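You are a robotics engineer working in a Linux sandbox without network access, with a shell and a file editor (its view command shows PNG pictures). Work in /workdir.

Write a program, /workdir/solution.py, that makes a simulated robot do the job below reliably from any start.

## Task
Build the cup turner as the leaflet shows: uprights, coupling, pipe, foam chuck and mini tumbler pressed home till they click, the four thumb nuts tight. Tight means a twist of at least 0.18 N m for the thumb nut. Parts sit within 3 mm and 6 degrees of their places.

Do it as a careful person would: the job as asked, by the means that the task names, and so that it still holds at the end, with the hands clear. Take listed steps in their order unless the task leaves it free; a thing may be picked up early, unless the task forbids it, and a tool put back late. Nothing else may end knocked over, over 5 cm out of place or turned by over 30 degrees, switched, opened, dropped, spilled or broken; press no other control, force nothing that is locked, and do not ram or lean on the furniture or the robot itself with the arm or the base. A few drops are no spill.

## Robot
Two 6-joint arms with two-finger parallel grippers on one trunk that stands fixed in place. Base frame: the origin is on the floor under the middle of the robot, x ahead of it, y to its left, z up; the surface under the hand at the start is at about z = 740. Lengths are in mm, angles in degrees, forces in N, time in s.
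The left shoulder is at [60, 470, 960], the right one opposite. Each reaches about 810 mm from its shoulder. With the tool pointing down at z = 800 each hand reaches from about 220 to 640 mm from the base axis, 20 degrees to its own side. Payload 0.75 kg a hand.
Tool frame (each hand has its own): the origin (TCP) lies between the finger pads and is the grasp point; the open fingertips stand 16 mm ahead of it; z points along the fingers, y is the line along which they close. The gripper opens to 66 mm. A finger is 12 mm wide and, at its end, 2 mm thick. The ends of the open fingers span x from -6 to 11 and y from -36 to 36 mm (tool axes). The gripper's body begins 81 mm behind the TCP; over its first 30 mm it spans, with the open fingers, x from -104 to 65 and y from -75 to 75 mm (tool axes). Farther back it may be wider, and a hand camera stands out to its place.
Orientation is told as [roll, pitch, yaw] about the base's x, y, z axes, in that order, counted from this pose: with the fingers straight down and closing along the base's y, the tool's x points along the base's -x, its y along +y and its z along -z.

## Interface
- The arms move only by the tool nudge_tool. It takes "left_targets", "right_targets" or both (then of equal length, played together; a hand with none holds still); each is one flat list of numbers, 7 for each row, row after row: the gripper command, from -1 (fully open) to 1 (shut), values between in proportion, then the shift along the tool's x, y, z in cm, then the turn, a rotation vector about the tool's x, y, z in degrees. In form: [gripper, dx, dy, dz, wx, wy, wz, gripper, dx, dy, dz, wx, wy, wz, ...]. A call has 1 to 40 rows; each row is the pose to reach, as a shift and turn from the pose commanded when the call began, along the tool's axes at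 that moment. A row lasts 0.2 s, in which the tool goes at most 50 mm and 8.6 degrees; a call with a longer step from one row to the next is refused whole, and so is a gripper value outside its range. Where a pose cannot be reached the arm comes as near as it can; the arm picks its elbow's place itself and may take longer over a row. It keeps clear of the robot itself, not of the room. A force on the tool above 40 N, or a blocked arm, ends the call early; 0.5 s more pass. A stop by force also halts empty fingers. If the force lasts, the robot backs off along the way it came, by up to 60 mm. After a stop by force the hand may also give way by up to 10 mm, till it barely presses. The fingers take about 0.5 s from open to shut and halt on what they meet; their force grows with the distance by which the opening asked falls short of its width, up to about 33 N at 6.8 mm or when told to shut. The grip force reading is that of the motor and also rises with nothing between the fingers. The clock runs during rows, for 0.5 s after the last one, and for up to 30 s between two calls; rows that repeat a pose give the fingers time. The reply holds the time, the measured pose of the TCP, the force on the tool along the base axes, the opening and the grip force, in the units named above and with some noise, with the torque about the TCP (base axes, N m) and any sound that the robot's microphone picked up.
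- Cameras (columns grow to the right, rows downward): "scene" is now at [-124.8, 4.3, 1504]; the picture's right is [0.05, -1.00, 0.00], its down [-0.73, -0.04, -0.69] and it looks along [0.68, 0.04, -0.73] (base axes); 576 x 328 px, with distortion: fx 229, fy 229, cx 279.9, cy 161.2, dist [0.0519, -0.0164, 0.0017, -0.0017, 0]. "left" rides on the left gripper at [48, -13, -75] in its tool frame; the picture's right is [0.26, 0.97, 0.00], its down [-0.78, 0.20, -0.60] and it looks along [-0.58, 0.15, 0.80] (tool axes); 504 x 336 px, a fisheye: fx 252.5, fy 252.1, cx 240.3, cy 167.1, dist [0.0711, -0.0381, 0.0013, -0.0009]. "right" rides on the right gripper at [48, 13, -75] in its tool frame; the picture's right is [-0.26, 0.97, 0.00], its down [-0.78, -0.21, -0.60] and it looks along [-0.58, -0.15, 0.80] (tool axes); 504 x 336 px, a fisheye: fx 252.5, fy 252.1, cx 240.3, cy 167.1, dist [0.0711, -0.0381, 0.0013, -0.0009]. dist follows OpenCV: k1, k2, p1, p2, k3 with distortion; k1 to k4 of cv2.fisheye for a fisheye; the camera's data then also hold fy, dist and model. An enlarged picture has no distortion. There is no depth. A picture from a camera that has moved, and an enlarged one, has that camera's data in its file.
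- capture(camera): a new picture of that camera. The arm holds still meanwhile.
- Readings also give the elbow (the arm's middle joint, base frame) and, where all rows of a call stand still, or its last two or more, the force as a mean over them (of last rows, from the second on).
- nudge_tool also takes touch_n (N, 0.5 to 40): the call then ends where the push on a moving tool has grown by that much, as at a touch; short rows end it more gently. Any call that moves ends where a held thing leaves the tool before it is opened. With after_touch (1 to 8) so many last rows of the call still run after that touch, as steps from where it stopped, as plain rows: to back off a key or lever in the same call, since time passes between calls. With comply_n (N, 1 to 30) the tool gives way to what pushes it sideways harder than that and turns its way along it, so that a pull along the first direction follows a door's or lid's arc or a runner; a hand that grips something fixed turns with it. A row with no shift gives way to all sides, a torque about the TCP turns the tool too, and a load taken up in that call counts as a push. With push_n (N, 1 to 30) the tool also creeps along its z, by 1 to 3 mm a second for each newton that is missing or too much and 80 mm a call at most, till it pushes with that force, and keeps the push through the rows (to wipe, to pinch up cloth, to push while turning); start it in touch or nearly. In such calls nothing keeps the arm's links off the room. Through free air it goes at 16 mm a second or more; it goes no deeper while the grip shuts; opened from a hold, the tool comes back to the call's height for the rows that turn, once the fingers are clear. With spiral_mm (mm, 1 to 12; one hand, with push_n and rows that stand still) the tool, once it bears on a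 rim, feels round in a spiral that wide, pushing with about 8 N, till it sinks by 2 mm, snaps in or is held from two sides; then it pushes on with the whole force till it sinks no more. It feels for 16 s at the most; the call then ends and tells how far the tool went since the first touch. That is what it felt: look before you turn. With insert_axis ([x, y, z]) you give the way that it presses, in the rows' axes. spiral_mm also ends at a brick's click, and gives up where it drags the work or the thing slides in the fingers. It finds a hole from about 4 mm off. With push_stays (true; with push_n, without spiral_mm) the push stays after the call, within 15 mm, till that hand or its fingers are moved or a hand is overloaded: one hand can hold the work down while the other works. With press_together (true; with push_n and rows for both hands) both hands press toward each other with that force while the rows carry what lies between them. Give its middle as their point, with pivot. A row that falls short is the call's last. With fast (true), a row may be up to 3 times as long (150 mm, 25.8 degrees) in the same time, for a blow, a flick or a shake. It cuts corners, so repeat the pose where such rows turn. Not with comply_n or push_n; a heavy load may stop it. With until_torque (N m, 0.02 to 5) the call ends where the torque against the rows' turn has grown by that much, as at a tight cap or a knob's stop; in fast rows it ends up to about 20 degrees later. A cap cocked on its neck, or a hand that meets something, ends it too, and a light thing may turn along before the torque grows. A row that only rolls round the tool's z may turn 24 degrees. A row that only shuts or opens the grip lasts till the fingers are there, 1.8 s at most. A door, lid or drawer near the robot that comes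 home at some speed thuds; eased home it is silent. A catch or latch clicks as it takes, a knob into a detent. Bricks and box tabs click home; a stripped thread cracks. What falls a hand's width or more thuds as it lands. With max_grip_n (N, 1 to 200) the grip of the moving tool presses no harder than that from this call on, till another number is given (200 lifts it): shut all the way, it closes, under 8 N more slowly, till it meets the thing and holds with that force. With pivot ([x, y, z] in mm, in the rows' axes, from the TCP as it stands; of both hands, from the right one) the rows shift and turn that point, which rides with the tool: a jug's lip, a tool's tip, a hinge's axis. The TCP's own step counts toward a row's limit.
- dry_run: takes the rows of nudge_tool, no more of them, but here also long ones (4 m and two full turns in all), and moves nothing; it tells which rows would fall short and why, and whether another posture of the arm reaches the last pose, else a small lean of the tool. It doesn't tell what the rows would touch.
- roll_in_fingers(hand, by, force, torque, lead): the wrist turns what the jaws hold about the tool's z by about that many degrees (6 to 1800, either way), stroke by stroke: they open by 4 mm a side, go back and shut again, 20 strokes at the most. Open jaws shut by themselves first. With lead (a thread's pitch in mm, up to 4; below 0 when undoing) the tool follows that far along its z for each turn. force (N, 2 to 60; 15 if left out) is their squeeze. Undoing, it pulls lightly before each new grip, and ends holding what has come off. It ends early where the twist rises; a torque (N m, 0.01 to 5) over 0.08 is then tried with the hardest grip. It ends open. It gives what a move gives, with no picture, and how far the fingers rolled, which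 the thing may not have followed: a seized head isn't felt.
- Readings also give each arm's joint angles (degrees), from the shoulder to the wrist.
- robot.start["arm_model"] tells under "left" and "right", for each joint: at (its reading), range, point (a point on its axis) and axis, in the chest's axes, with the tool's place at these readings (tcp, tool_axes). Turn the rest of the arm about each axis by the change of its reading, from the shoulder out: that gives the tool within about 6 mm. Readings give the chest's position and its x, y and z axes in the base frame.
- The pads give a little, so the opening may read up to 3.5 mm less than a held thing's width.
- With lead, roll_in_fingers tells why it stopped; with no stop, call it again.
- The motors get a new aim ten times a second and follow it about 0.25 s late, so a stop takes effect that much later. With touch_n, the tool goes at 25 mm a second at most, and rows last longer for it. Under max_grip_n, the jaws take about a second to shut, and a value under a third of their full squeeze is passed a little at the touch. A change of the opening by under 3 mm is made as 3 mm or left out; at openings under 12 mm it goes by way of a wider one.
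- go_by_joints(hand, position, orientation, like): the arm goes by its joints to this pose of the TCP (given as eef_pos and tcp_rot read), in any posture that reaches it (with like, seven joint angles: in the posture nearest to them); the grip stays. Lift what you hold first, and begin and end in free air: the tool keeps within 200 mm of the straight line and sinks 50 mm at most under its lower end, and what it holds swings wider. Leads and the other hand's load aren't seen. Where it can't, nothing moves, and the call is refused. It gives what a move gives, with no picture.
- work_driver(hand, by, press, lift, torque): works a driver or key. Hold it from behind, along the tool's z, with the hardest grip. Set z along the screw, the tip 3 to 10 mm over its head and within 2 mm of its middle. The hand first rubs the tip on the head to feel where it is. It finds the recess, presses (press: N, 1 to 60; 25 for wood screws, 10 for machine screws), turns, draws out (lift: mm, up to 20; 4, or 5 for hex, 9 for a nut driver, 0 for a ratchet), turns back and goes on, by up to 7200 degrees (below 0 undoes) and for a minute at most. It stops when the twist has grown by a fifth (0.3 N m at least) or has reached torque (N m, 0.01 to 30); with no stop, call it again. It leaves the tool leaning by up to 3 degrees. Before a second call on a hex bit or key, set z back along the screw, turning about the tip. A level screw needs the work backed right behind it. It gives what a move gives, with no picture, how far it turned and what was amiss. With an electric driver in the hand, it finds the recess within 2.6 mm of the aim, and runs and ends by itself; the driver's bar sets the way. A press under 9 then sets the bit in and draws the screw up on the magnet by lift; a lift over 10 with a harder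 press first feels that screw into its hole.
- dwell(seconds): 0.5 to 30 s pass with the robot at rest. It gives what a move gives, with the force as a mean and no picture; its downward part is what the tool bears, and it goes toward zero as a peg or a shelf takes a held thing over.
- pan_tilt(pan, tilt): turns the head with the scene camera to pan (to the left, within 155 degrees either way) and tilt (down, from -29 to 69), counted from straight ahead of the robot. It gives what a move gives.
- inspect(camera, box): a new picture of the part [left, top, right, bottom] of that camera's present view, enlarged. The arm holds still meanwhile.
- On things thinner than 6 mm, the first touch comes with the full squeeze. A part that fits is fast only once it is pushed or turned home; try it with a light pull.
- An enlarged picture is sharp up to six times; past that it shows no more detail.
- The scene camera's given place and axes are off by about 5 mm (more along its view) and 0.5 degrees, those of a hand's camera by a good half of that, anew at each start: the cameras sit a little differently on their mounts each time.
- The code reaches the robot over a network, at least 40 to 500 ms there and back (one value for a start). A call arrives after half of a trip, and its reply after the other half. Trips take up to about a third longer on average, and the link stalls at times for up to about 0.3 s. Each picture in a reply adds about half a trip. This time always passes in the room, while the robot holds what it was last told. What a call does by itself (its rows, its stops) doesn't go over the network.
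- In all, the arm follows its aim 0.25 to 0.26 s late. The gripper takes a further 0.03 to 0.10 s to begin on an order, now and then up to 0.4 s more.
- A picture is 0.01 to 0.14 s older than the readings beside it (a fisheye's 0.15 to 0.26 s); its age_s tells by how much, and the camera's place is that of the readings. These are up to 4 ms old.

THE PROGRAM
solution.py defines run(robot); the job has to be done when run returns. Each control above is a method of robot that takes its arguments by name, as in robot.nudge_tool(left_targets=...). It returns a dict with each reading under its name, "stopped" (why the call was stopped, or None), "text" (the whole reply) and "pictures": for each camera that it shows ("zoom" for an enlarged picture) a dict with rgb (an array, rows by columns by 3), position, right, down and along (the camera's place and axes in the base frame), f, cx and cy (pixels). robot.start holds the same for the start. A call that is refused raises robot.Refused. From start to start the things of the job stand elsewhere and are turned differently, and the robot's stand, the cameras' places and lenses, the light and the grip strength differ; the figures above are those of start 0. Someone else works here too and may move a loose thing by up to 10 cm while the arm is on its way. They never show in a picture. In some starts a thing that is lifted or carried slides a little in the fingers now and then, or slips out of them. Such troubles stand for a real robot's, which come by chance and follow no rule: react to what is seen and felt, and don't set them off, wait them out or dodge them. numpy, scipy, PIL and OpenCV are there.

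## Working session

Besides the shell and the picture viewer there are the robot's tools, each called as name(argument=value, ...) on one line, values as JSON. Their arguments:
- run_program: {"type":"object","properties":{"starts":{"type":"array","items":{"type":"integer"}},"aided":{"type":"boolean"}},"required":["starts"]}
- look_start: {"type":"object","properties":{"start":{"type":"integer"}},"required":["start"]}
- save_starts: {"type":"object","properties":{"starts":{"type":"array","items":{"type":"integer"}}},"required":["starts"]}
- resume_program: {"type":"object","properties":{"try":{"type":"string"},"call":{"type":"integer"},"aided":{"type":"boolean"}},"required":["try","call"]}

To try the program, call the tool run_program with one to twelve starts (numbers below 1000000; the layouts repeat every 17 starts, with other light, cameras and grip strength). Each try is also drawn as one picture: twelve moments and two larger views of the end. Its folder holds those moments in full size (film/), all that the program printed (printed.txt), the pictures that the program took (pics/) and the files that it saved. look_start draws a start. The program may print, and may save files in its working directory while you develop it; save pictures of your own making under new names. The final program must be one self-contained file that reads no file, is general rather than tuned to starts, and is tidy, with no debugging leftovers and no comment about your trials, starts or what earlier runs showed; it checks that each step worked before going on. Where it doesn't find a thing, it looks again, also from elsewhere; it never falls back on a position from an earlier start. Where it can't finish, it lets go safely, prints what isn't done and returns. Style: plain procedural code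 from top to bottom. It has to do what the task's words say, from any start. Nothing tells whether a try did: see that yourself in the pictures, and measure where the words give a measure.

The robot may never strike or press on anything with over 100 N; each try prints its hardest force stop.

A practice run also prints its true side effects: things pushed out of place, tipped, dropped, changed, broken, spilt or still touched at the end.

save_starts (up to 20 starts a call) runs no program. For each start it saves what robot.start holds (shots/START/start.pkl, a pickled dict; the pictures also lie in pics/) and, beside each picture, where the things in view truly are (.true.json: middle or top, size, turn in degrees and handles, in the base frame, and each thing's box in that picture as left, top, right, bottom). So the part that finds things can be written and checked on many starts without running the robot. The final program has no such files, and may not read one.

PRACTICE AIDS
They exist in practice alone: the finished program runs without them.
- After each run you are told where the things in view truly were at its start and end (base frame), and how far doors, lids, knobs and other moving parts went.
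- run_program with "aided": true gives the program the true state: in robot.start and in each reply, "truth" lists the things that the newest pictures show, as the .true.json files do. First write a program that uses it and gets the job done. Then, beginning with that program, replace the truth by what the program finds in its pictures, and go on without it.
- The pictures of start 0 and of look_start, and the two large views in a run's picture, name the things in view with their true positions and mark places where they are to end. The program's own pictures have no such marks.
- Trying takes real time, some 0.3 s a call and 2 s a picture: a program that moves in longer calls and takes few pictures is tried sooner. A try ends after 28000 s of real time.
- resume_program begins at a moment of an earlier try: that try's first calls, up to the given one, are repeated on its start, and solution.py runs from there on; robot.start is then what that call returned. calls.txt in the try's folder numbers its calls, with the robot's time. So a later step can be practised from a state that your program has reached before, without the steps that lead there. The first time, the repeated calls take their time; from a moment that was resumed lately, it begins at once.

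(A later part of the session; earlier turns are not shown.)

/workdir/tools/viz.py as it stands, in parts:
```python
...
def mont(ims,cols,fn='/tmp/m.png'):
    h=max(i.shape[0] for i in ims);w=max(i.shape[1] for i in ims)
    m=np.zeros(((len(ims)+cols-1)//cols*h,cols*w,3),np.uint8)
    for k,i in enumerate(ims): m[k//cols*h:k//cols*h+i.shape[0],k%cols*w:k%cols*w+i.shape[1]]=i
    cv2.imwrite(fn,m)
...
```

```bash
cd /workdir; cat src/b_solids.py src/d_vision.py; cat tools/pm.py; cat tools/viz.py
```

```text
# ---------------------------------------------------------------- solid models

CELL = 0.2
AXES = {"x": [1, 2, 0], "y": [2, 0, 1], "z": [0, 1, 2]}


def distance_field(outline):
    corner = outline.min(0) - 10
    size = np.ceil((outline.max(0) + 10 - corner) / CELL).astype(int)
    inside = np.zeros(size[::-1], np.uint8)
    cv2.fillPoly(inside, [np.round((outline - corner) / CELL * 16).astype(np.int32)], 1, shift=4)
    field = cv2.distanceTransform(1 - inside, cv2.DIST_L2, 5) - cv2.distanceTransform(inside, cv2.DIST_L2, 5)
    return corner, (field + inside) * CELL


def prism(axis, outline, low, high, cut=False):
    """An outline drawn across an axis (y-z for x, z-x for y, x-y for z), reaching from low to high along it."""
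    outline = np.array(outline, float)
    rings = np.stack([np.c_[outline, np.full(len(outline), float(h))] for h in (low, high)])
    return dict(order=AXES[axis], centre=None, span=(low, high), field=distance_field(outline), rings=rings, cut=cut)


def lathe(axis, profile, centre=(0, 0), cut=False):
    """A body of revolution; its profile lists (place along the axis, radius)."""
    profile = np.array(profile, float)
    rings = np.stack([np.c_[arc(centre, r, 0, 352.5, 48), np.full(48, h)] for h, r in profile])
    outline = np.r_[profile, profile[::-1] * [1, -1]]
    return dict(order=AXES[axis], centre=np.array(centre, float), field=distance_field(outline), rings=rings, cut=cut)


def box(x, y, z, cut=False):
    return prism("z", [(x[0], y[0]), (x[1], y[0]), (x[1], y[1]), (x[0], y[1])], *z, cut)


def rod(axis, radius, low, high, centre=(0, 0), cut=False):
    return lathe(axis, [(low, radius), (high, radius)], centre, cut)


def arc(centre, radius, first, last, count=17):
    a = np.radians(np.linspace(first, last, count))
    return np.c_[np.cos(a), np.sin(a)] * radius + centre


def rounded(half_x, half_y, radius):
    signs = [(1, 1), (-1, 1), (-1, -1), (1, -1)]
    return np.vstack([arc(np.multiply(s, (half_x - radius, half_y - radius)), radius, 90 * k, 90 * k + 90, 7)
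                      for k, s in enumerate(signs)])


def distance(model, points):
    """Signed distance of points, given in the model's frame, from its surface."""
    total = np.full(points.shape[:-1], 1e3)
    for piece in model["pieces"]:
        a, b, c = (points[..., k] for k in piece["order"])
        if piece["centre"] is not None:
            a, b = c, np.hypot(a - piece["centre"][0], b - piece["centre"][1])
        corner, field = piece["field"]
        a, b = (a - corner[0]) / CELL, (b - corner[1]) / CELL
        i, j = np.clip(a, 0, field.shape[1] - 1), np.clip(b, 0, field.shape[0] - 1)
        d = field[(j + 0.5).astype(int), (i + 0.5).astype(int)] + CELL * np.maximum(np.abs(a - i), np.abs(b - j))
        if piece["centre"] is None:
            d = np.maximum(d, np.maximum(piece["span"][0] - c, c - piece["span"][1]))
        total = np.maximum(total, -d) if piece["cut"] else np.minimum(total, d)
    return total


def piece_edges(piece, step):
    """Points along the edges of a piece's mesh: place, direction and the normals of the two faces that meet there."""
    ring = piece["rings"][..., np.argsort(piece["order"])]
    onward = np.roll(ring, -1, 1)
    faces = unit(np.cross(onward[1:] - ring[:-1], ring[1:] - onward[:-1]))
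    cap = unit(np.cross(ring[0], onward[0]).sum(0)) * np.ones_like(ring[:1])
    capped = np.r_[cap, -faces, -cap]
    lines = [(ring, onward, capped[:-1], capped[1:]), (ring[:-1], ring[1:], faces, np.roll(faces, 1, 1))]
    first, last, left, right = (np.concatenate([line[k].reshape(-1, 3) for line in lines]) for k in range(4))
    length = np.linalg.norm(last - first, axis=1)
    ends = np.cumsum(length)
    places = np.arange(step / 2, ends[-1], step)
    k = np.searchsorted(ends, places)
    points = last[k] + (first - last)[k] * ((ends[k] - places) / length[k])[:, None]
    return points, unit(last - first)[k], left[k], right[k]


def solid(pieces, step=1.0):
    """A model made of pieces that are added or cut away in turn."""
    model = dict(pieces=pieces)
    edges = [piece_edges(piece, step) for piece in pieces]
    points, along, left, right = (np.concatenate(column) for column in zip(*edges))
    circle = arc((0, 0), 0.7, 11.25, 348.75, 16)
    around = points[:, None] + circle[:, :1] * left[:, None] + circle[:, 1:] * np.cross(along, left)[:, None]
    filled = (distance(model, around) < 0).mean(1)
    sharp = (left * right).sum(1) < 0.85
    square = (left * right).sum(1) < 0.3
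    cut = np.concatenate([np.full(len(e[0]), piece["cut"]) for e, piece in zip(edges, pieces)])
    keep = (filled > 0.05) & (filled < 0.95) & ~(square & (np.abs(filled - 0.5) < 0.1)) & (sharp | ~cut)
    model.update(points=points[keep], along=along[keep], left=left[keep], right=right[keep], sharp=sharp[keep],
                 low=points[keep].min(0), high=points[keep].max(0))
    model["middle"] = (model["low"] + model["high"]) / 2
    model["corners"] = np.array(list(itertools.product(*zip(model["low"], model["high"]))))
    return model


def hidden_by(model, points, eye):
    """Which points the model hides from the eye, all in the model's frame."""
    way = eye - points
    way[np.abs(way) < 1e-6] = 1e-6
    a, b = (model["low"] - points) / way, (model["high"] - points) / way
    enter = np.maximum(np.minimum(a, b).max(1), 0.8 / np.linalg.norm(way, axis=1))
    leave = np.minimum(np.maximum(a, b).min(1), 1)
    hidden = leave > enter
    shares = enter[hidden, None] + (leave - enter)[hidden, None] * np.linspace(0, 1, 30) ** 1.5
    samples = points[hidden, None] + shares[..., None] * way[hidden, None]
    hidden[hidden] = distance(model, samples).min(1, initial=1) < -0.3
    return hidden


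# ---------------------------------------------------------------- fitting models to pictures

def camera_pose(data):
    axes = np.array([data["right"], data["down"], data["along"]], float).T
    return pose(Rotation.from_matrix(axes).as_matrix(), data["position"])


def prepare(data):
    """Slopes and thinned edges of an enlarged picture; the soft rims of shadows are played down."""
    rgb = data["rgb"].astype(np.float32)
    level = np.log(cv2.GaussianBlur(rgb, (0, 0), 1.1) + 25)
    level -= 0.8 * cv2.GaussianBlur(level, (0, 0), 3.0)
    gx, gy = cv2.Sobel(level, -1, 1, 0, scale=1 / 8), cv2.Sobel(level, -1, 0, 1, scale=1 / 8)
    xx, xy, yy = (cv2.GaussianBlur(cv2.transform(a * b, np.ones((1, 3))), (0, 0), 0.7)
                  for a, b in ((gx, gx), (gx, gy), (gy, gy)))
    strength = np.sqrt(np.hypot(xx - yy, 2 * xy))
    grain = max(float(np.median(np.sqrt(xx + yy))), 0.0015)
    twice = np.arctan2(2 * xy, xx - yy)
    u, v = np.meshgrid(np.arange(rgb.shape[1], dtype=np.float32), np.arange(rgb.shape[0], dtype=np.float32))
    du, dv = np.cos(twice / 2), np.sin(twice / 2)
    ridge = np.all([strength >= cv2.remap(strength, u + s * du, v + s * dv, cv2.INTER_LINEAR) for s in (-1, 1)], 0)
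    weight = ridge * strength ** 2 / (strength ** 2 + (3 * grain) ** 2)
    return dict(rgb=data["rgb"], f=data["f"], centre=np.array([data["cx"], data["cy"]]), camera=camera_pose(data),
                size=np.array(rgb.shape[1::-1]), slopes=(gx, gy), grain=grain,
                edges=np.dstack([weight * np.cos(twice), weight * np.sin(twice)]).astype(np.float32))


def project(view, points):
    """Pixels of points given in the camera's frame."""
    return points[..., :2] / np.maximum(points[..., 2:], 1) * view["f"] + view["centre"]


def sample(image, pixels):
    pixels = pixels.astype(np.float32)
    return cv2.remap(image, pixels[..., 0], pixels[..., 1], cv2.INTER_LINEAR, borderMode=cv2.BORDER_REPLICATE)


def visible_edges(view, model, T, covers=(), limit=450):
    """Indices of the model's edge points that show when it has pose T in the camera's frame."""
    eye = inverse(T)[:3, 3]
    way = eye - model["points"]
    outline = (way * model["left"]).sum(1) * (way * model["right"]).sum(1) < 0
    k = np.flatnonzero(model["sharp"] | outline)
    pixels = project(view, apply(T, model["points"][k]))
    k = k[np.all((pixels > 3) & (pixels < view["size"] - 4), 1)]
    k = k[np.linspace(0, len(k) - 1, min(len(k), 2 * limit)).astype(int)]
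    k = k[~hidden_by(model, model["points"][k], eye)]
    for cover, place in covers:
        back = inverse(place)
        k = k[~hidden_by(cover, apply(back @ T, model["points"][k]), back[:3, 3])]
    return k


def edge_normals(view, model, T, k):
    """Edge points in the camera's frame, their pixels, the edges' normals there and their length in pixels per mm."""
    points = apply(T, model["points"][k])
    pixels = project(view, points)
    along = project(view, points + model["along"][k] @ T[:3, :3].T) - pixels
    return points, pixels, unit(along)[:, ::-1] * [1, -1], np.linalg.norm(along, axis=1)


def nearest_edges(view, pixels, normals, spread):
    """For each pixel, how far along its normal the likeliest edge of the picture lies, and how clear that is."""
    steps = np.arange(-np.ceil(2.5 * spread) - 1, np.ceil(2.5 * spread) + 1.1)
    line = pixels[:, None] + steps[:, None] * normals[:, None]
    across, lengthwise = 0, 0
    for side in (-2, 0, 2):
        gx, gy = (sample(g, line + side * normals[:, None, ::-1] * [1, -1]) for g in view["slopes"])
        across = across + gx * normals[:, 0, None, None] + gy * normals[:, 1, None, None]
        lengthwise = lengthwise + gx * normals[:, 1, None, None] - gy * normals[:, 0, None, None]
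    across, lengthwise = np.linalg.norm(across, axis=2) / 3, np.linalg.norm(lengthwise, axis=2) / 3
    before, here, after = across[:, :-2], across[:, 1:-1], across[:, 2:]
    place = steps[1:-1] + np.clip(0.5 * (before - after) / np.minimum(before + after - 2 * here, -1e-9), -0.5, 0.5)
    strength = np.maximum(here - 2 * lengthwise[:, 1:-1], 0) * (here >= before) * (here > after)
    appeal = np.sqrt(strength) * np.exp(-0.5 * (place / spread) ** 2)
    best = np.arange(len(pixels)), appeal.argmax(1)
    return place[best], strength[best] ** 2 / (strength[best] ** 2 + (2.5 * view["grain"]) ** 2)


def moved(T, pivot, step):
    """Pose T after a shift step[:3] and a turn step[3:] about the pivot."""
    return shift(pivot) @ from_vector(step) @ shift(-pivot) @ T


def pixel_rates(view, points, normals, pivot):
    """How far edge points move along their normals in the picture for each component of a step."""
    depth = points[:, 2:]
    rate = np.c_[normals, -(normals * points[:, :2]).sum(1, keepdims=True) / depth] * view["f"] / depth
    return np.c_[rate, np.radians(np.cross(points - pivot, rate))]


def refine(view, model, guess, doubt, start=None, covers=(), spreads=(5, 3, 2, 1.3, 1, 1)):
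    """Fits the model's edges. doubt is the covariance of a step from the guess about the model's middle."""
    T = guess if start is None else start
    pivot, prior = apply(guess, model["middle"]), np.linalg.inv(doubt)
    fit = dict(pose=T, score=0.0, doubt=doubt, count=0, surprise=0.0)
    for n, spread in enumerate(spreads):
        if n % 3 == 0:
            k = visible_edges(view, model, T, covers)
        if len(k) < 12:
            return fit
        points, pixels, normals, length = edge_normals(view, model, T, k)
        gap, clarity = nearest_edges(view, pixels, normals, spread)
        middle = apply(T, model["middle"])
        rates = pixel_rates(view, points, normals, middle)
        so_far = np.r_[middle - pivot, to_vector(T @ inverse(guess))[3:]]
        share = length / length.sum()
        step = np.zeros(6)
        for _ in range(3):
            weight = 60 * share * clarity / (1 + ((gap - rates @ step) / (0.6 * spread)) ** 2) ** 2 / (0.6 * spread) ** 2
            evidence = rates.T @ (rates * weight[:, None])
            step = np.linalg.solve(evidence + prior, rates.T @ (weight * gap) - prior @ so_far)
        T = moved(T, middle, step)
    agreement = clarity * np.exp(-0.5 * ((gap - rates @ step) / 0.9) ** 2)
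    return dict(pose=T, score=float(share @ agreement), doubt=np.linalg.inv(evidence + prior), count=len(k),
                evidence=evidence, surprise=float((so_far + step) @ prior @ (so_far + step)))


def best_shifts(view, model, T, reach, covers=(), count=2, blur=2.0):
    """Poses near T, shifted across the line of sight by up to reach pixels, at which the edges agree best."""
    k = visible_edges(view, model, T, covers, 110)
    if len(k) < 12:
        return []
    _, pixels, normals, length = edge_normals(view, model, T, k)
    if blur not in view:
        view[blur] = cv2.GaussianBlur(view["edges"], (0, 0), blur)[::2, ::2] * blur * 2.5
    half = int(reach / 2) + 1
    field = np.pad(view[blur], ((half, half), (half, half), (0, 0)))
    windows = np.lib.stride_tricks.sliding_window_view(field, (2 * half + 1, 2 * half + 1), (0, 1))
    u, v = np.round(pixels / 2).astype(int).T
    twice = np.c_[normals[:, 0] ** 2 - normals[:, 1] ** 2, 2 * normals[:, 0] * normals[:, 1]]
    score = np.tensordot((twice * (length / length.sum())[:, None]).astype(np.float32), windows[v, u], 2)
    rows, columns = np.nonzero(score >= cv2.dilate(score, np.ones((5, 5), np.uint8)))
    middle, found = apply(T, model["middle"]), []
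    for n in np.argsort(-score[rows, columns])[:count]:
        offset = 2 * (np.array([columns[n], rows[n]]) - half) * middle[2] / view["f"]
        found.append((score[rows[n], columns[n]], shift(*offset, 0) @ T))
    return found

import sys; sys.path[:0]=['/workdir','/workdir/tools']
from core import *
def upright(t,H,ten,r,sy,top,tw=30,pocket=None):
    o=np.r_[[(-tw+2,-ten),(tw-2,-ten),(tw,-ten+2),(tw,0),(50,0),(50,H)],arc((0,H),r,0,-180),[(-50,H),(-50,0),(-tw,0),(-tw,-ten+2)]]
    P=[prism('x',o,-t,t)]
    if pocket: P.append(prism('x',np.r_[arc((0,H),pocket[0],0,-180),[(-pocket[0],H+3),(pocket[0],H+3)]],-pocket[1],pocket[1],True))
    return P+[lathe('z',[(H,3),(top-1,3),(top,2.2)],(0,s*sy)) for s in(-1,1)]
def clamp(t,h,r,z0,sy,hr):
    a=np.degrees(np.arcsin(-z0/r))
    o=np.r_[[(50,0),(50,h),(-50,h),(-50,0)],arc((0,z0),r,180-a,a)]
    return [prism('x',o,-t,t)]+[rod('z',hr,0,h,(0,s*sy),True) for s in(-1,1)]
def star(R,a):
    t=np.radians(np.arange(0,360,5)); r=R-a+a*np.cos(6*t); return np.c_[r*np.cos(t),r*np.sin(t)]
M=dict(
 base=(dict(H=22,m0=-141.4,m1=-108.6,p0=-18.4,p1=2.4,w=30.4,hx=-66,hy=48,hr=4.5,c=85,e0=56.5,e1=60.5,ew=21,s0=30,s1=34,sl=39),
   lambda p:[box((-160,160),(-65,65),(0,p.H)),box((p.m0,p.m1),(-p.w,p.w),(0,p.H),True),box((p.p0,p.p1),(-p.w,p.w),(0,p.H),True)]+[rod('z',p.hr,4,p.H,(p.hx,s*p.hy),True) for s in(-1,1)]+
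   [box(sorted((p.c+s*p.e0,p.c+s*p.e1)),(-p.ew,p.ew),(p.H,26)) for s in(-1,1)]+[box((p.c-p.sl,p.c+p.sl),sorted((s*p.s0,s*p.s1)),(p.H,26)) for s in(-1,1)]),
 mupright=(dict(H=72,ten=20,r=14,sy=38,pr=25.4,pt=11,tw=30),lambda p:upright(16,p.H,p.ten,p.r,p.sy,149-p.ten,p.tw,(p.pr,p.pt))),
 pupright=(dict(H=72,ten=20,r=11,sy=38,tw=30),lambda p:upright(10,p.H,p.ten,p.r,p.sy,135-p.ten,p.tw)),
 mclamp=(dict(r=25,z0=-0.5,sy=38,hr=3.8),lambda p:clamp(16,36,p.r,p.z0,p.sy,p.hr)),
 pclamp=(dict(r=11,z0=-0.5,sy=38,hr=3.8),lambda p:clamp(10,22,p.r,p.z0,p.sy,p.hr)),
 motor=(dict(L=21,c=1,b=7,br=5,sr=3.5),lambda p:[lathe('x',[(0,25-p.c),(p.c,25),(p.L-p.c,25),(p.L,25-p.c),(p.L,p.br),(p.L+p.b,p.br),(p.L+p.b,p.sr),(41,p.sr),(42,p.sr-1)])]),
 coupling=(dict(L=32,a=19,R=9,r=7.5,h=3.8),lambda p:[lathe('x',[(0,p.R-.5),(.5,p.R),(p.a,p.R),(p.a,p.r),(p.L-2,p.r),(p.L,p.r-1.2)]),rod('x',p.h,0,14,cut=True)]),
 washer=(dict(R=8.2,r=3.6),lambda p:[rod('z',p.R,0,3),rod('z',p.r,0,3,cut=True)]),
 nut=(dict(R=15.5,a=1.4,b=6,br=8,h=3),lambda p:[prism('z',star(p.R,p.a),p.b,16),rod('z',p.br,0,p.b),rod('z',p.h,0,16,cut=True)]),
 pan=(dict(r=6,w=2),lambda p:[prism('z',rounded(55,28,p.r),0,18),prism('z',rounded(55-p.w,28-p.w,p.r-p.w),2,18,True)]),
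 peg=(dict(c=1),lambda p:[lathe('z',[(0,4-p.c),(p.c,4),(70-p.c,4),(70,4-p.c)])]),
 foam=(dict(L=44,R=22,c=5,d=2.5,h=10.7),lambda p:[lathe('x',[(0,p.R),(p.L-p.c,p.R),(p.L,p.R-p.d)]),rod('x',p.h,0,30,cut=True)]),
 tumbler=(dict(L=80,R=26,c=3,d=3,h=22,b=4),lambda p:[lathe('x',[(0,p.R-.5),(p.b,p.R),(p.L-p.c,p.R),(p.L,p.R-p.d)]),rod('x',p.h,0,60,cut=True)]),
 pipe=(dict(L=170,R=13,a=18,r=10.7,h=8),lambda p:[lathe('x',[(0,p.R),(p.a,p.R),(p.a,p.r),(p.L-1,p.r),(p.L,p.r-1)]),rod('x',p.h,0,p.L,cut=True)]),
)
from types import SimpleNamespace as NS
def build(n,p=None): return solid(M[n][1](NS(**(p or M[n][0]))),{'base':1.5,'nut':.5,'washer':.4,'coupling':.5}.get(n,1))
import cv2,numpy as np
def overlay(S,view,items,scale=1,label=''):
    im=np.ascontiguousarray(view['rgb'][:,:,::-1])
    im=(255*(im/255.)**0.75).astype(np.uint8)
    if scale!=1: im=cv2.resize(im,None,fx=scale,fy=scale,interpolation=cv2.INTER_CUBIC)
    cols=[(0,255,255),(255,0,255),(255,255,0),(0,255,0),(0,128,255)]
    for n,it in enumerate(items):
        m,T=it[:2]; cov=it[2] if len(it)>2 else ()
        k=S.visible_edges(view,m,T,cov,600)
        for p in S.project(view,S.apply(T,m['points'][k])):
            x,y=np.round((p+.5)*scale-.5).astype(int)
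            if 0<=y<im.shape[0] and 0<=x<im.shape[1]: im[y,x]=cols[n%5]
    cv2.putText(im,label,(3,12),0,0.42,(0,255,255),1)
    return im
def mont(ims,cols,fn='/tmp/m.png'):
    h=max(i.shape[0] for i in ims);w=max(i.shape[1] for i in ims)
    m=np.zeros(((len(ims)+cols-1)//cols*h,cols*w,3),np.uint8)
    for k,i in enumerate(ims): m[k//cols*h:k//cols*h+i.shape[0],k%cols*w:k%cols*w+i.shape[1]]=i
    cv2.imwrite(fn,m)
def rectify(S,view,T,xr,yr,z,res=3,grid=10):
    """picture of plane z of frame T (in camera frame), x to the right, y up"""
    xs=np.arange(xr[0],xr[1],1/res);ys=np.arange(yr[1],yr[0],-1/res)
    P=np.stack([*np.meshgrid(xs,ys),np.full((len(ys),len(xs)),z)],-1)
    im=S.sample(np.ascontiguousarray(view['rgb'][:,:,::-1]),S.project(view,S.apply(T,P)))
    im=(255*(im/255.)**0.75).astype(np.uint8)
    for x in range(int(np.ceil(xr[0]/grid))*grid,int(xr[1]),grid):
        u=int(round((x-xr[0])*res)); im[::4,u]=(255,255,0)
        if x%(2*grid)==0: cv2.putText(im,str(x),(u-8,10),0,.35,(0,255,255))
    for y in range(int(np.ceil(yr[0]/grid))*grid+grid,int(yr[1]),grid):
        v=int(round((yr[1]-y)*res)); im[v,::4]=(255,255,0)
        if y%(2*grid)==0: cv2.putText(im,str(y),(0,v+3),0,.35,(0,255,255))
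    return im
```

View /workdir/start0/pics/000_scene.png

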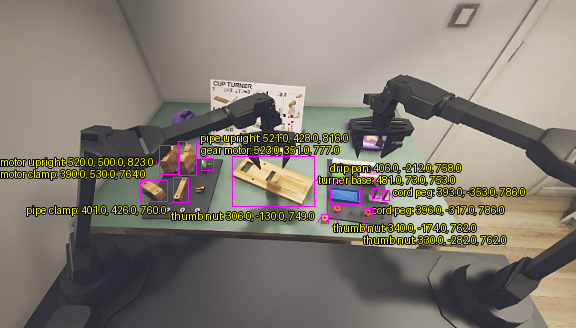

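```bash
cd /workdir; ls runs; ls pics | head; ls runs/00[123]*/; cat tools/m2.py tools/mont.py; cat tools/fitdim.py; cat tools/fitscene.py | head -60
```

```text
002_start0
003_start0
004_start0
004_start1
004_start2
004_start3
004_start4
004_start5
004_start6
004_start7
004_start8
005_start10
005_start11
005_start12
005_start13
005_start14
005_start15
005_start16
005_start9
006_start1
007_start1
007_start18
008_start0
008_start14
008_start15
008_start8
009_start4
runs/002_start0/:
calls.txt
film
film.png
pics
printed.txt
solution.py

runs/003_start0/:
calls.txt
film
film.png
pics
printed.txt
solution.py
import pickle,cv2,numpy as np,sys
D=pickle.load(open(sys.argv[1],'rb')); out=sys.argv[2]; cols=int(sys.argv[3])
ims=[]
for a in sys.argv[4:]:
    n,k=a.split(':')
    d=D[int(n)] if n.isdigit() else [d for d in D if d['name']==n][0]
    im=d['pics'][int(k)]['rgb'][:,:,::-1].copy()
    cv2.putText(im,a,(3,12),0,0.4,(0,255,255),1); ims.append(im)
h=max(i.shape[0] for i in ims);w=max(i.shape[1] for i in ims)
m=np.zeros(((len(ims)+cols-1)//cols*h,cols*w,3),np.uint8)
for k,i in enumerate(ims): m[k//cols*h:k//cols*h+i.shape[0],k%cols*w:k%cols*w+i.shape[1]]=i
cv2.imwrite(out,m); print(m.shape)
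import sys,cv2,numpy as np
# mont.py out cols scale files...
out,cols,sc=sys.argv[1],int(sys.argv[2]),float(sys.argv[3])
ims=[cv2.imread(f) for f in sys.argv[4:]]
ims=[cv2.resize(i,None,fx=sc,fy=sc,interpolation=cv2.INTER_CUBIC if sc>1 else cv2.INTER_AREA) for i in ims]
for i,f in zip(ims,sys.argv[4:]): cv2.putText(i,f.split('/')[-1][:-4],(3,12),0,0.4,(0,255,255),1)
h=max(i.shape[0] for i in ims);w=max(i.shape[1] for i in ims)
rows=(len(ims)+cols-1)//cols
m=np.zeros((rows*h,cols*w,3),np.uint8)
for k,i in enumerate(ims): m[k//cols*h:k//cols*h+i.shape[0],k%cols*w:k%cols*w+i.shape[1]]=i
cv2.imwrite(out,m)
from pm import *
import pickle,viz,os,json
N=dict(base='turner base',mupright='motor upright',pupright='pipe upright',mclamp='motor clamp',pclamp='pipe clamp',motor='gear motor',pan='drip pan',peg='cord peg',nut='thumb nut')
def seeds(d,m):
    n=d['name']; T={t['name']:t for t in d['truth']}; t=T.get(N.get(n)); c=d['c']
    if n in('base','mupright','pupright','mclamp','pclamp','pan'):
        c=t['centre']
        R=[turn(Z,t['yaw'])] if t['tilt']<30 else [turn(Z,a)@turn(Y,90) for a in range(0,360,10)]
    elif n in('motor','coupling'): R=[turn(Z,T['drip pan']['yaw']*0+T['pipe upright']['yaw'])]
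    elif n in('foam','tumbler','pipe'): R=[turn(Z,T['drip pan']['yaw'])]
    elif n=='nut': R=[turn(Z,a) for a in range(0,60,10)]
    else: R=[np.eye(4)]
    return [shift(c)@r@shift(-m['middle']) for r in R]
def initial(n,m):
    out=[]
    for s in (0,8,14,15):
        for i,d in enumerate(pickle.load(open(f'runs/008_start{s}/data.pkl','rb'))):
            if d['name']!=n: continue
            v=prepare(d['pics'][0]); C=[]
            for W in seeds(d,m):
                T=inverse(v['camera'])@W
                for sc in (.92,.96,1,1.04):
                    T2=shift(apply(T,m['middle'])*(sc-1))@T
                    C+=[(a,b,T) for a,b in best_shifts(v,m,T2,min(v['f']*.13,150),blur=3.)]
            C.sort(key=lambda c:-c[0])
            F=[refine(v,m,T,np.diag([15,15,15,3,3,3 if n!='nut' else 10])**2.,b) for a,b,T in C[:5]]
            if F: out.append((f'{s}:{i}',v,max(F,key=lambda f:f['score']),d))
    return out
if __name__=='__main__':
  for n in sys.argv[1:]:
    p=dict(M[n][0]); m=build(n); V=initial(n,m)
    print(n,'scores',[round(f['score'],2) for _,_,f,_ in V])
    V=sorted(V,key=lambda x:-x[2]['score'])[:9]
    def ev(p,sp=(1.5,1,1)):
        m=build(n,p); F=[refine(v,m,f['pose'],np.diag([3,3,5,1.5,1.5,1.5])**2.,spreads=sp) for _,v,f,_ in V]
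        return np.mean([f['score'] for f in F]),F
    for steps in ((-4,-2,-1,1,2,4),(-1,-.5,.5,1),(-.25,.25)):
        for k in p:
            best,F=ev(p); p0=p[k]
            for s in steps:
                if abs(s)>abs(p0)*.4 and k not in('z0','p1'): continue
                if k=='z0' and p0+s>0: continue
                sc,F2=ev({**p,k:p0+s})
                if sc>best+.001: best,F,p[k]=sc,F2,p0+s
            V=[(a,v,f,d) for (a,v,_,d),f in zip(V,F)]
    print(n,round(best,3),{k:round(x,2) for k,x in p.items()},flush=True)
    m=build(n,p); import core
    viz.mont([viz.overlay(core,v,[(m,f['pose'])],1,a+' %.2f'%f['score']) for a,v,f,d in V[:3]],3,f'/tmp/fit_{n}.png')
from fitdim2 import *
import fitdim2,glob
M['tray']=(dict(a=115,b=151),lambda p:[prism('z',rounded(p.a,p.b,2),0,9)])
M['trayL']=(dict(a=115,b=151),M['tray'][1])
M['pipe'][0].update(L=190,a=19,R=13.3,h=8)
def run(n,k,off,z,p,ref):
    m=build(n,p); V=[]; offs=[]
    for s in range(17):
        D=pickle.load(open(glob.glob(f'runs/00[45]_start{s}/data.pkl')[0],'rb')); T={t['name']:t for t in D[0]['truth']}; t=T[ref]
        v=prepare(D[k]['pictures']['zoom']); F=shift(*t['centre'][:2],0)@turn(Z,t['yaw']); W=F@shift(*off,z)@shift(-m['middle'])
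        T=inverse(v['camera'])@W; c=best_shifts(v,m,T,25)
        if not c: continue
        ray=unit(apply(T,m['middle'])); dd=np.diag([0,0,0,.2,.2,.2])**2; dd[:3,:3]=100*(np.eye(3)-np.outer(ray,ray))+.01*np.eye(3)
        f=refine(v,m,T,dd,c[0][1]); V.append((str(s),v,f,(T,dd,F)))
    keys=list(p)
    for sp in (3,2,1.5,1,1):
        m=build(n,p); disp=[]
        for kk in keys:
            m2=build(n,{**p,kk:p[kk]-.2}); d,j=cKDTree(feat(m2)).query(feat(m))
            v=m2['points'][j]-m['points']; v-=m['along']*(v*m['along']).sum(1)[:,None]
            v[(np.linalg.norm(v,axis=1)>.45)|(d>2)]=0; disp.append(-v/.2)
        disp=np.stack(disp,2); H=np.eye(len(keys))*1.; g=np.zeros(len(keys)); V2=[]
        for a,v,f,(T0,dd,F) in V:
            f=refine(v,m,T0,dd,f['pose'],spreads=(sp,sp)); T=f['pose']; V2.append((a,v,f,(T0,dd,F)))
            k2=visible_edges(v,m,T); P,px,nm,L=edge_normals(v,m,T,k2); gap,cl=nearest_edges(v,px,nm,sp*1.5)
            J=pixel_rates(v,P,nm,apply(T,m['middle'])); Jp=np.einsum('ni,nik->nk',J[:,:3]@T[:3,:3],disp[k2])
            w=cl/(1+(gap/sp)**2)**2; A=np.c_[J,Jp]; HH=A.T@(A*w[:,None]); gg=A.T@(w*gap)
            K=np.linalg.solve(HH[:6,:6]+np.linalg.inv(dd)*10,HH[:6,6:]); H+=HH[6:,6:]-HH[:6,6:].T@K; g+=gg[6:]-K.T@gg[:6]
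        V=V2
        for kk,s in zip(keys,np.linalg.solve(H,g)): p[kk]+=np.clip(s*1.3,-2,2)
    o=np.array([apply(inverse(F)@v['camera']@f['pose'],m['middle']) for a,v,f,(T0,dd,F) in V])
    print(n,np.mean([f['score'] for _,_,f,_ in V]).round(2),{k:round(float(x),2) for k,x in p.items()},'offset',o.mean(0).round(1),o.std(0).round(1))
    return V
run('tray',3,(50,48.5),744.5,dict(M['tray'][0]),'drip pan')
run('pipe',3,(47,166),772,dict(M['pipe'][0]),'drip pan')
run('foam',3,(-24,88),775,dict(L=44,R=22,c=6,d=3.4,h=11),'drip pan')
run('tumbler',3,(96,88),779,dict(L=80,R=26,c=3,d=3,h=22.5,b=3),'drip pan')
run('pan',3,(0,0),758,dict(r=5,w=1.7),'drip pan')
V=run('trayL',1,(8,-90),744.5,dict(M['tray'][0]),'pipe upright')
a,v,f,_=V[8]
viz.mont([viz.rectify(core,v,f['pose'],(-130,130),(-165,165),9,2.6),viz.rectify(core,V[1][1],V[1][2]['pose'],(-130,130),(-165,165),20,2.6)],2)
```

```bash
cd /workdir; ls runs/002_start0/pics runs/003_start0/pics; python tools/mont.py /tmp/m.png 3 1 $(ls runs/003_start0/pics/*zoom*.png | head -9)
```

```text
runs/002_start0/pics:
000_left.json
000_left.png
000_right.json
000_right.png
000_scene.json
000_scene.png
005_scene.json
005_scene.png
006_zoom.json
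006_zoom.png
007_zoom.json
007_zoom.png
008_zoom.json
008_zoom.png
009_zoom.json
009_zoom.png

runs/003_start0/pics:
000_left.json
000_left.png
000_right.json
000_right.png
000_scene.json
000_scene.png
005_zoom.json
005_zoom.png
006_zoom.json
006_zoom.png
007_zoom.json
007_zoom.png
008_zoom.json
008_zoom.png
011_left.json
011_left.png
012_zoom.json
012_zoom.png
013_zoom.json
013_zoom.png
014_zoom.json
014_zoom.png
015_zoom.json
015_zoom.png
```

View /tmp/m.png

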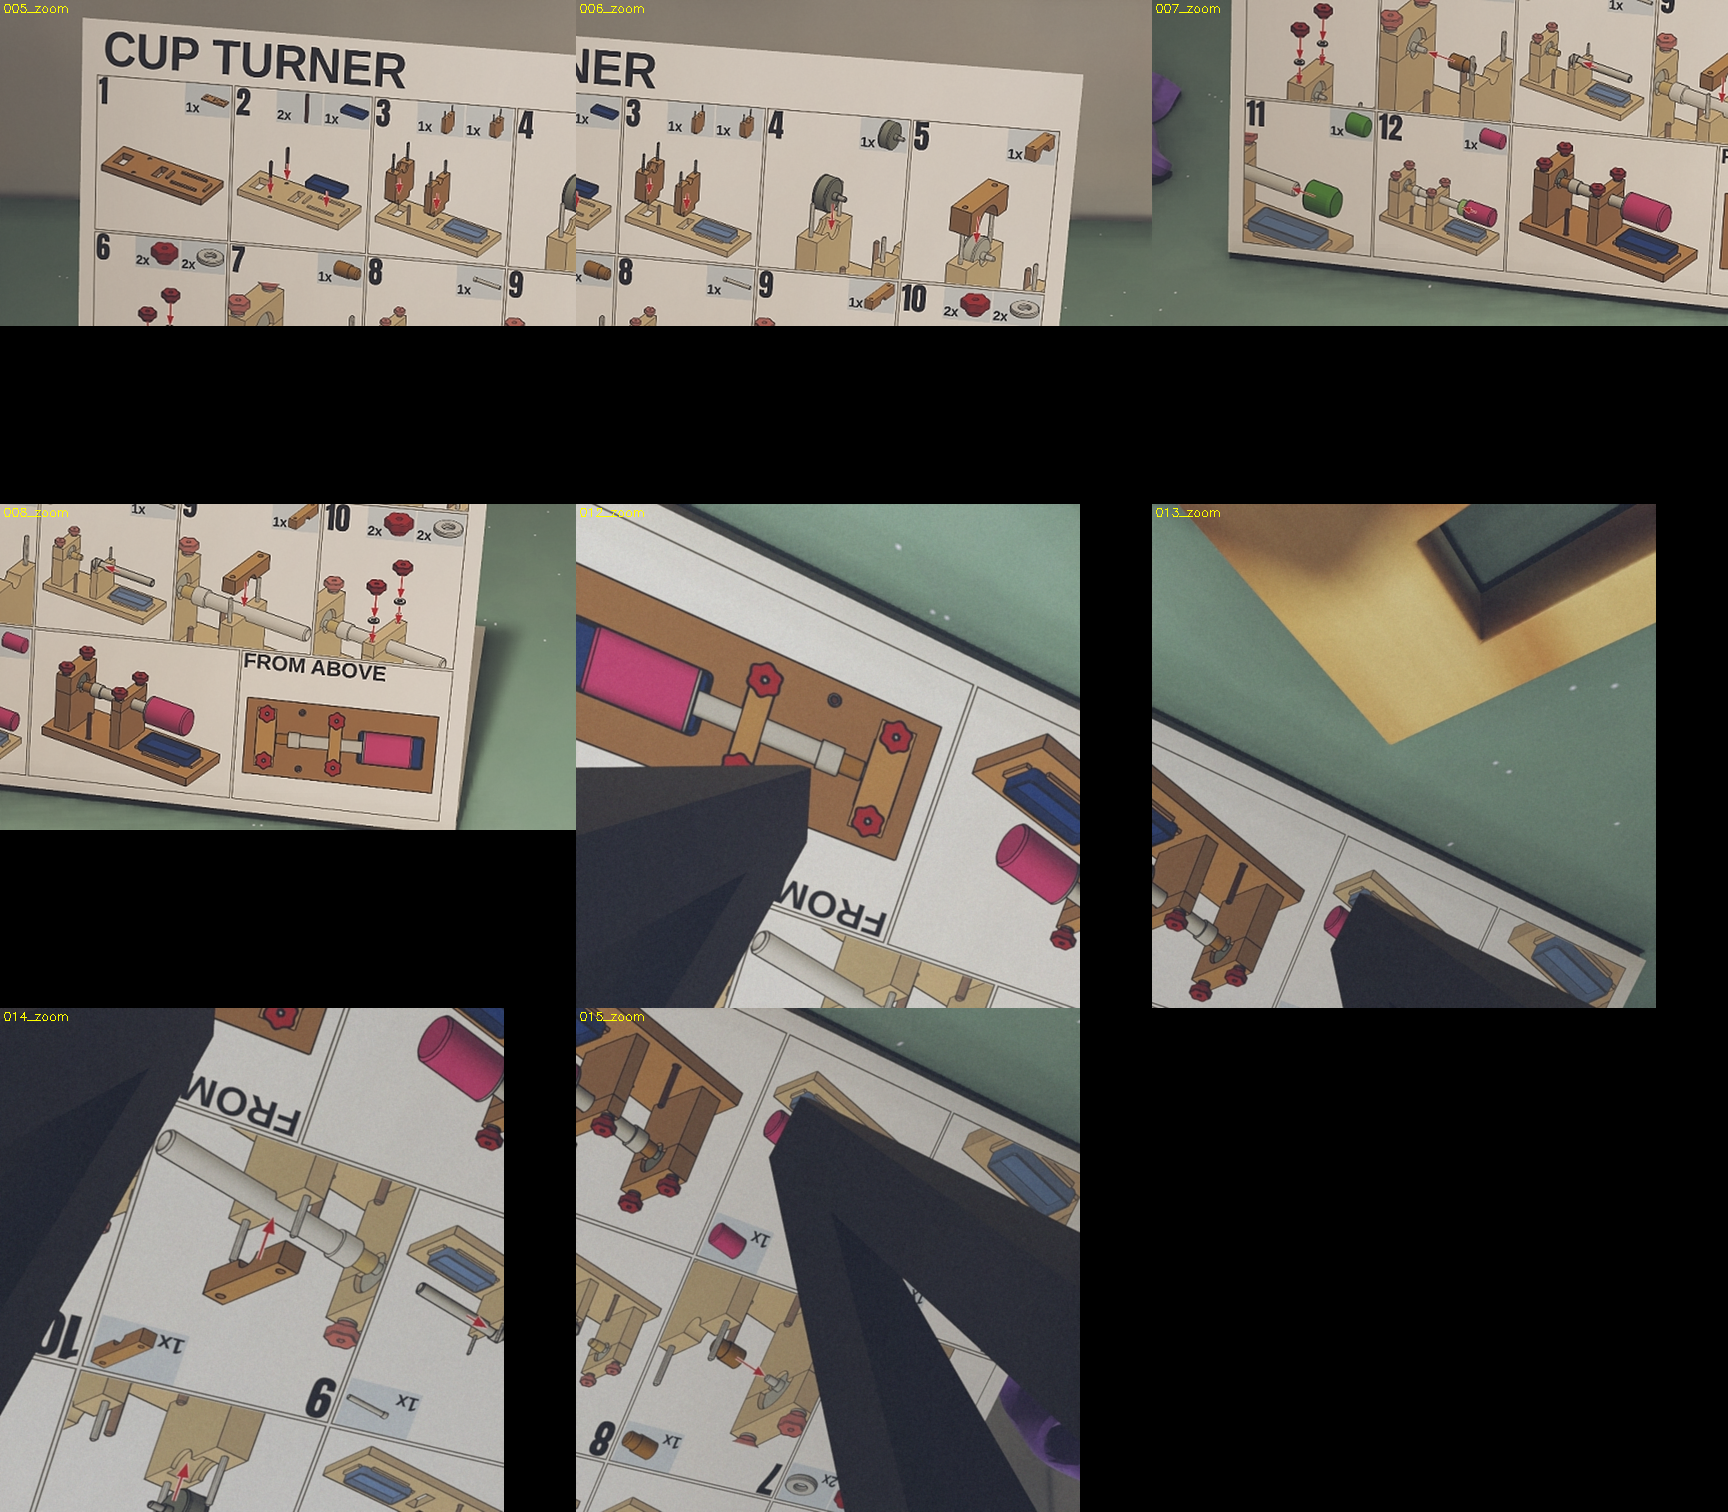

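```bash
cd /workdir; cat runs/008_start0/solution.py; python - <<'E'
import pickle,cv2,numpy as np
D=pickle.load(open('runs/008_start0/data.pkl','rb'))
print([(i,d['name'],d['h']) for i,d in enumerate(D)])
ims=[]
seen=set()
for i,d in enumerate(D):
    im=cv2.resize(d['pics'][0]['rgb'][:,:,::-1],(252,252),interpolation=cv2.INTER_AREA)
    im=(255*(im/255.)**0.75).astype(np.uint8)
    cv2.putText(im,f"{i} {d['name']}",(3,12),0,0.4,(0,255,255),1); ims.append(im)
import sys; sys.path.insert(0,'tools'); import viz
viz.mont(ims[:42],7)
E
```

```text
import sys; sys.path.insert(0,'/workdir')
from lib0 import *
def run(robot):
    rng=np.random.default_rng(int(robot.start['left_eef_pos'][0]*10))
    out=[]
    robot.go_by_joints(hand='left',position=[220,430,1100],orientation=[0,0,0])
    r=robot.go_by_joints(hand='right',position=[220,-430,1100],orientation=[0,0,0])
    robot.pan_tilt(pan=0,tilt=50)
    r=robot.capture(camera='scene'); tr=r['truth']
    def th(n): return [t for t in tr if t['name']==n]
    P=lambda n,k=0: np.array(th(n)[k]['centre'])
    pan=P('drip pan'); A=rz(np.radians(th('drip pan')[0]['yaw']+90))
    B=rz(np.radians(th('turner base')[0]['yaw']))
    mo=P('gear motor')
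    jobs=[('left','base',P('turner base')+B@[x,0,10],110,830) for x in (-80,0,60,-30)]
    jobs+=[('left','mupright',P('motor upright'),85,950)]*4+[('left','pupright',P('pipe upright'),80,950)]*3+[('left','motor',mo,35,950)]*4
    jobs+=[('left','mclamp',P('motor clamp'),60,950)]*2+[('left','pclamp',P('pipe clamp'),60,950)]*2+[('left','coupling',mo+[-120,1,-7],20,950)]*3+[('left','washer',mo+[-212,-12,-17],15,850)]*2
    jobs+=[('right','base',P('turner base')+B@[x,0,10],110,870) for x in (-60,0,60)]
    jobs+=[('right','pan',pan,62,870)]*2+[('right','peg',P('cord peg'),45,880)]*2+[('right','foam',pan+A@[88,24,17],32,870)]*3+[('right','tumbler',pan+A@[88,-92,19],52,870)]*3+[('right','pipe',pan+A@[166,-47,14],100,870)]*3
    jobs+=[('right','nut',np.array(t['centre']),20,870) for t in th('thumb nut')]
    last='left'
    for h,name,c,rad,zmin in jobs:
        if h!=last: robot.go_by_joints(hand='left',position=[220,430,1100],orientation=[0,0,0]); last=h
        for k in range(3000):
            az=rng.uniform(0,360); le=rng.uniform(0,45); yaw=rng.uniform(-130,130)
            R=Rot.from_rotvec(np.radians(le)*np.array([np.cos(np.radians(az)),np.sin(np.radians(az)),0])).as_matrix()@rpy(0,0,yaw)
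            d=rng.uniform(60,220) if rad>50 else rng.uniform(40,200)
            p=c-R@[-rng.uniform(0,.2)*d,0,d]
            q=ik(h,T_(R,p),np.array([20,20,90,0,60,0.]))
            body=p+np.array([[x,y,-81] for x in (-104,65) for y in (-75,75)])@R.T
            if q is not None and p[2]>zmin and p[2]<zmin+45 and body[:,2].min()>zmin+10 and body[:,1].max()<mo[1]+330 and body[:,0].max()<mo[0]+(70 if name=='base' else 150) and q[1]<60 and q[2]>30 and q[2]<150 and 15<q[4]<115 and abs(q[5])<160 and abs(q[3])<80: break
        else: print('none',name); continue
        try: r=robot.go_by_joints(hand=h,position=list(p),orientation=list(to_rpy(R)),like=list(np.insert(q,2,0)))
        except robot.Refused as e: print('refused',e); continue
        r=robot.dwell(seconds=0.5)
        s=1 if h=='right' else -1
        T=pose(r,h); v=T[:3,:3].T@(c-T[:3,3])-[48,13*s,-75]
        v=np.array([[-.26*s,.97,0],[-.78,-.2*s,-.6],[-.58,-.15*s,.8]])@v
        t=np.arctan2(np.hypot(*v[:2]),v[2]); uv=252*t*v[:2]/np.hypot(*v[:2])+[240,167]
        w=252*(np.arctan((rad+8)/np.linalg.norm(v))+.06)
        b=np.clip([*(uv-w),*(uv+w)],0,[504,336,504,336])
        z=robot.inspect(camera=h,box=[int(x) for x in b])
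        out.append(dict(name=name,h=h,r=r,c=c,cmd=T_(R,p),pics=[z['pictures']['zoom']],truth=tr))
    pickle.dump(out,open('data.pkl','wb'))
[(0, 'base', 'left'), (1, 'base', 'left'), (2, 'base', 'left'), (3, 'base', 'left'), (4, 'mupright', 'left'), (5, 'mupright', 'left'), (6, 'mupright', 'left'), (7, 'mupright', 'left'), (8, 'pupright', 'left'), (9, 'pupright', 'left'), (10, 'pupright', 'left'), (11, 'motor', 'left'), (12, 'motor', 'left'), (13, 'motor', 'left'), (14, 'motor', 'left'), (15, 'mclamp', 'left'), (16, 'mclamp', 'left'), (17, 'pclamp', 'left'), (18, 'pclamp', 'left'), (19, 'coupling', 'left'), (20, 'coupling', 'left'), (21, 'coupling', 'left'), (22, 'washer', 'left'), (23, 'washer', 'left'), (24, 'base', 'right'), (25, 'base', 'right'), (26, 'base', 'right'), (27, 'pan', 'right'), (28, 'pan', 'right'), (29, 'peg', 'right'), (30, 'peg', 'right'), (31, 'foam', 'right'), (32, 'foam', 'right'), (33, 'foam', 'right'), (34, 'tumbler', 'right'), (35, 'tumbler', 'right'), (36, 'tumbler', 'right'), (37, 'pipe', 'right'), (38, 'pipe', 'right'), (39, 'pipe', 'right'), (40, 'nut', 'right'), (41, 'nut', 'right'), (42, 'nut', 'right')]
```

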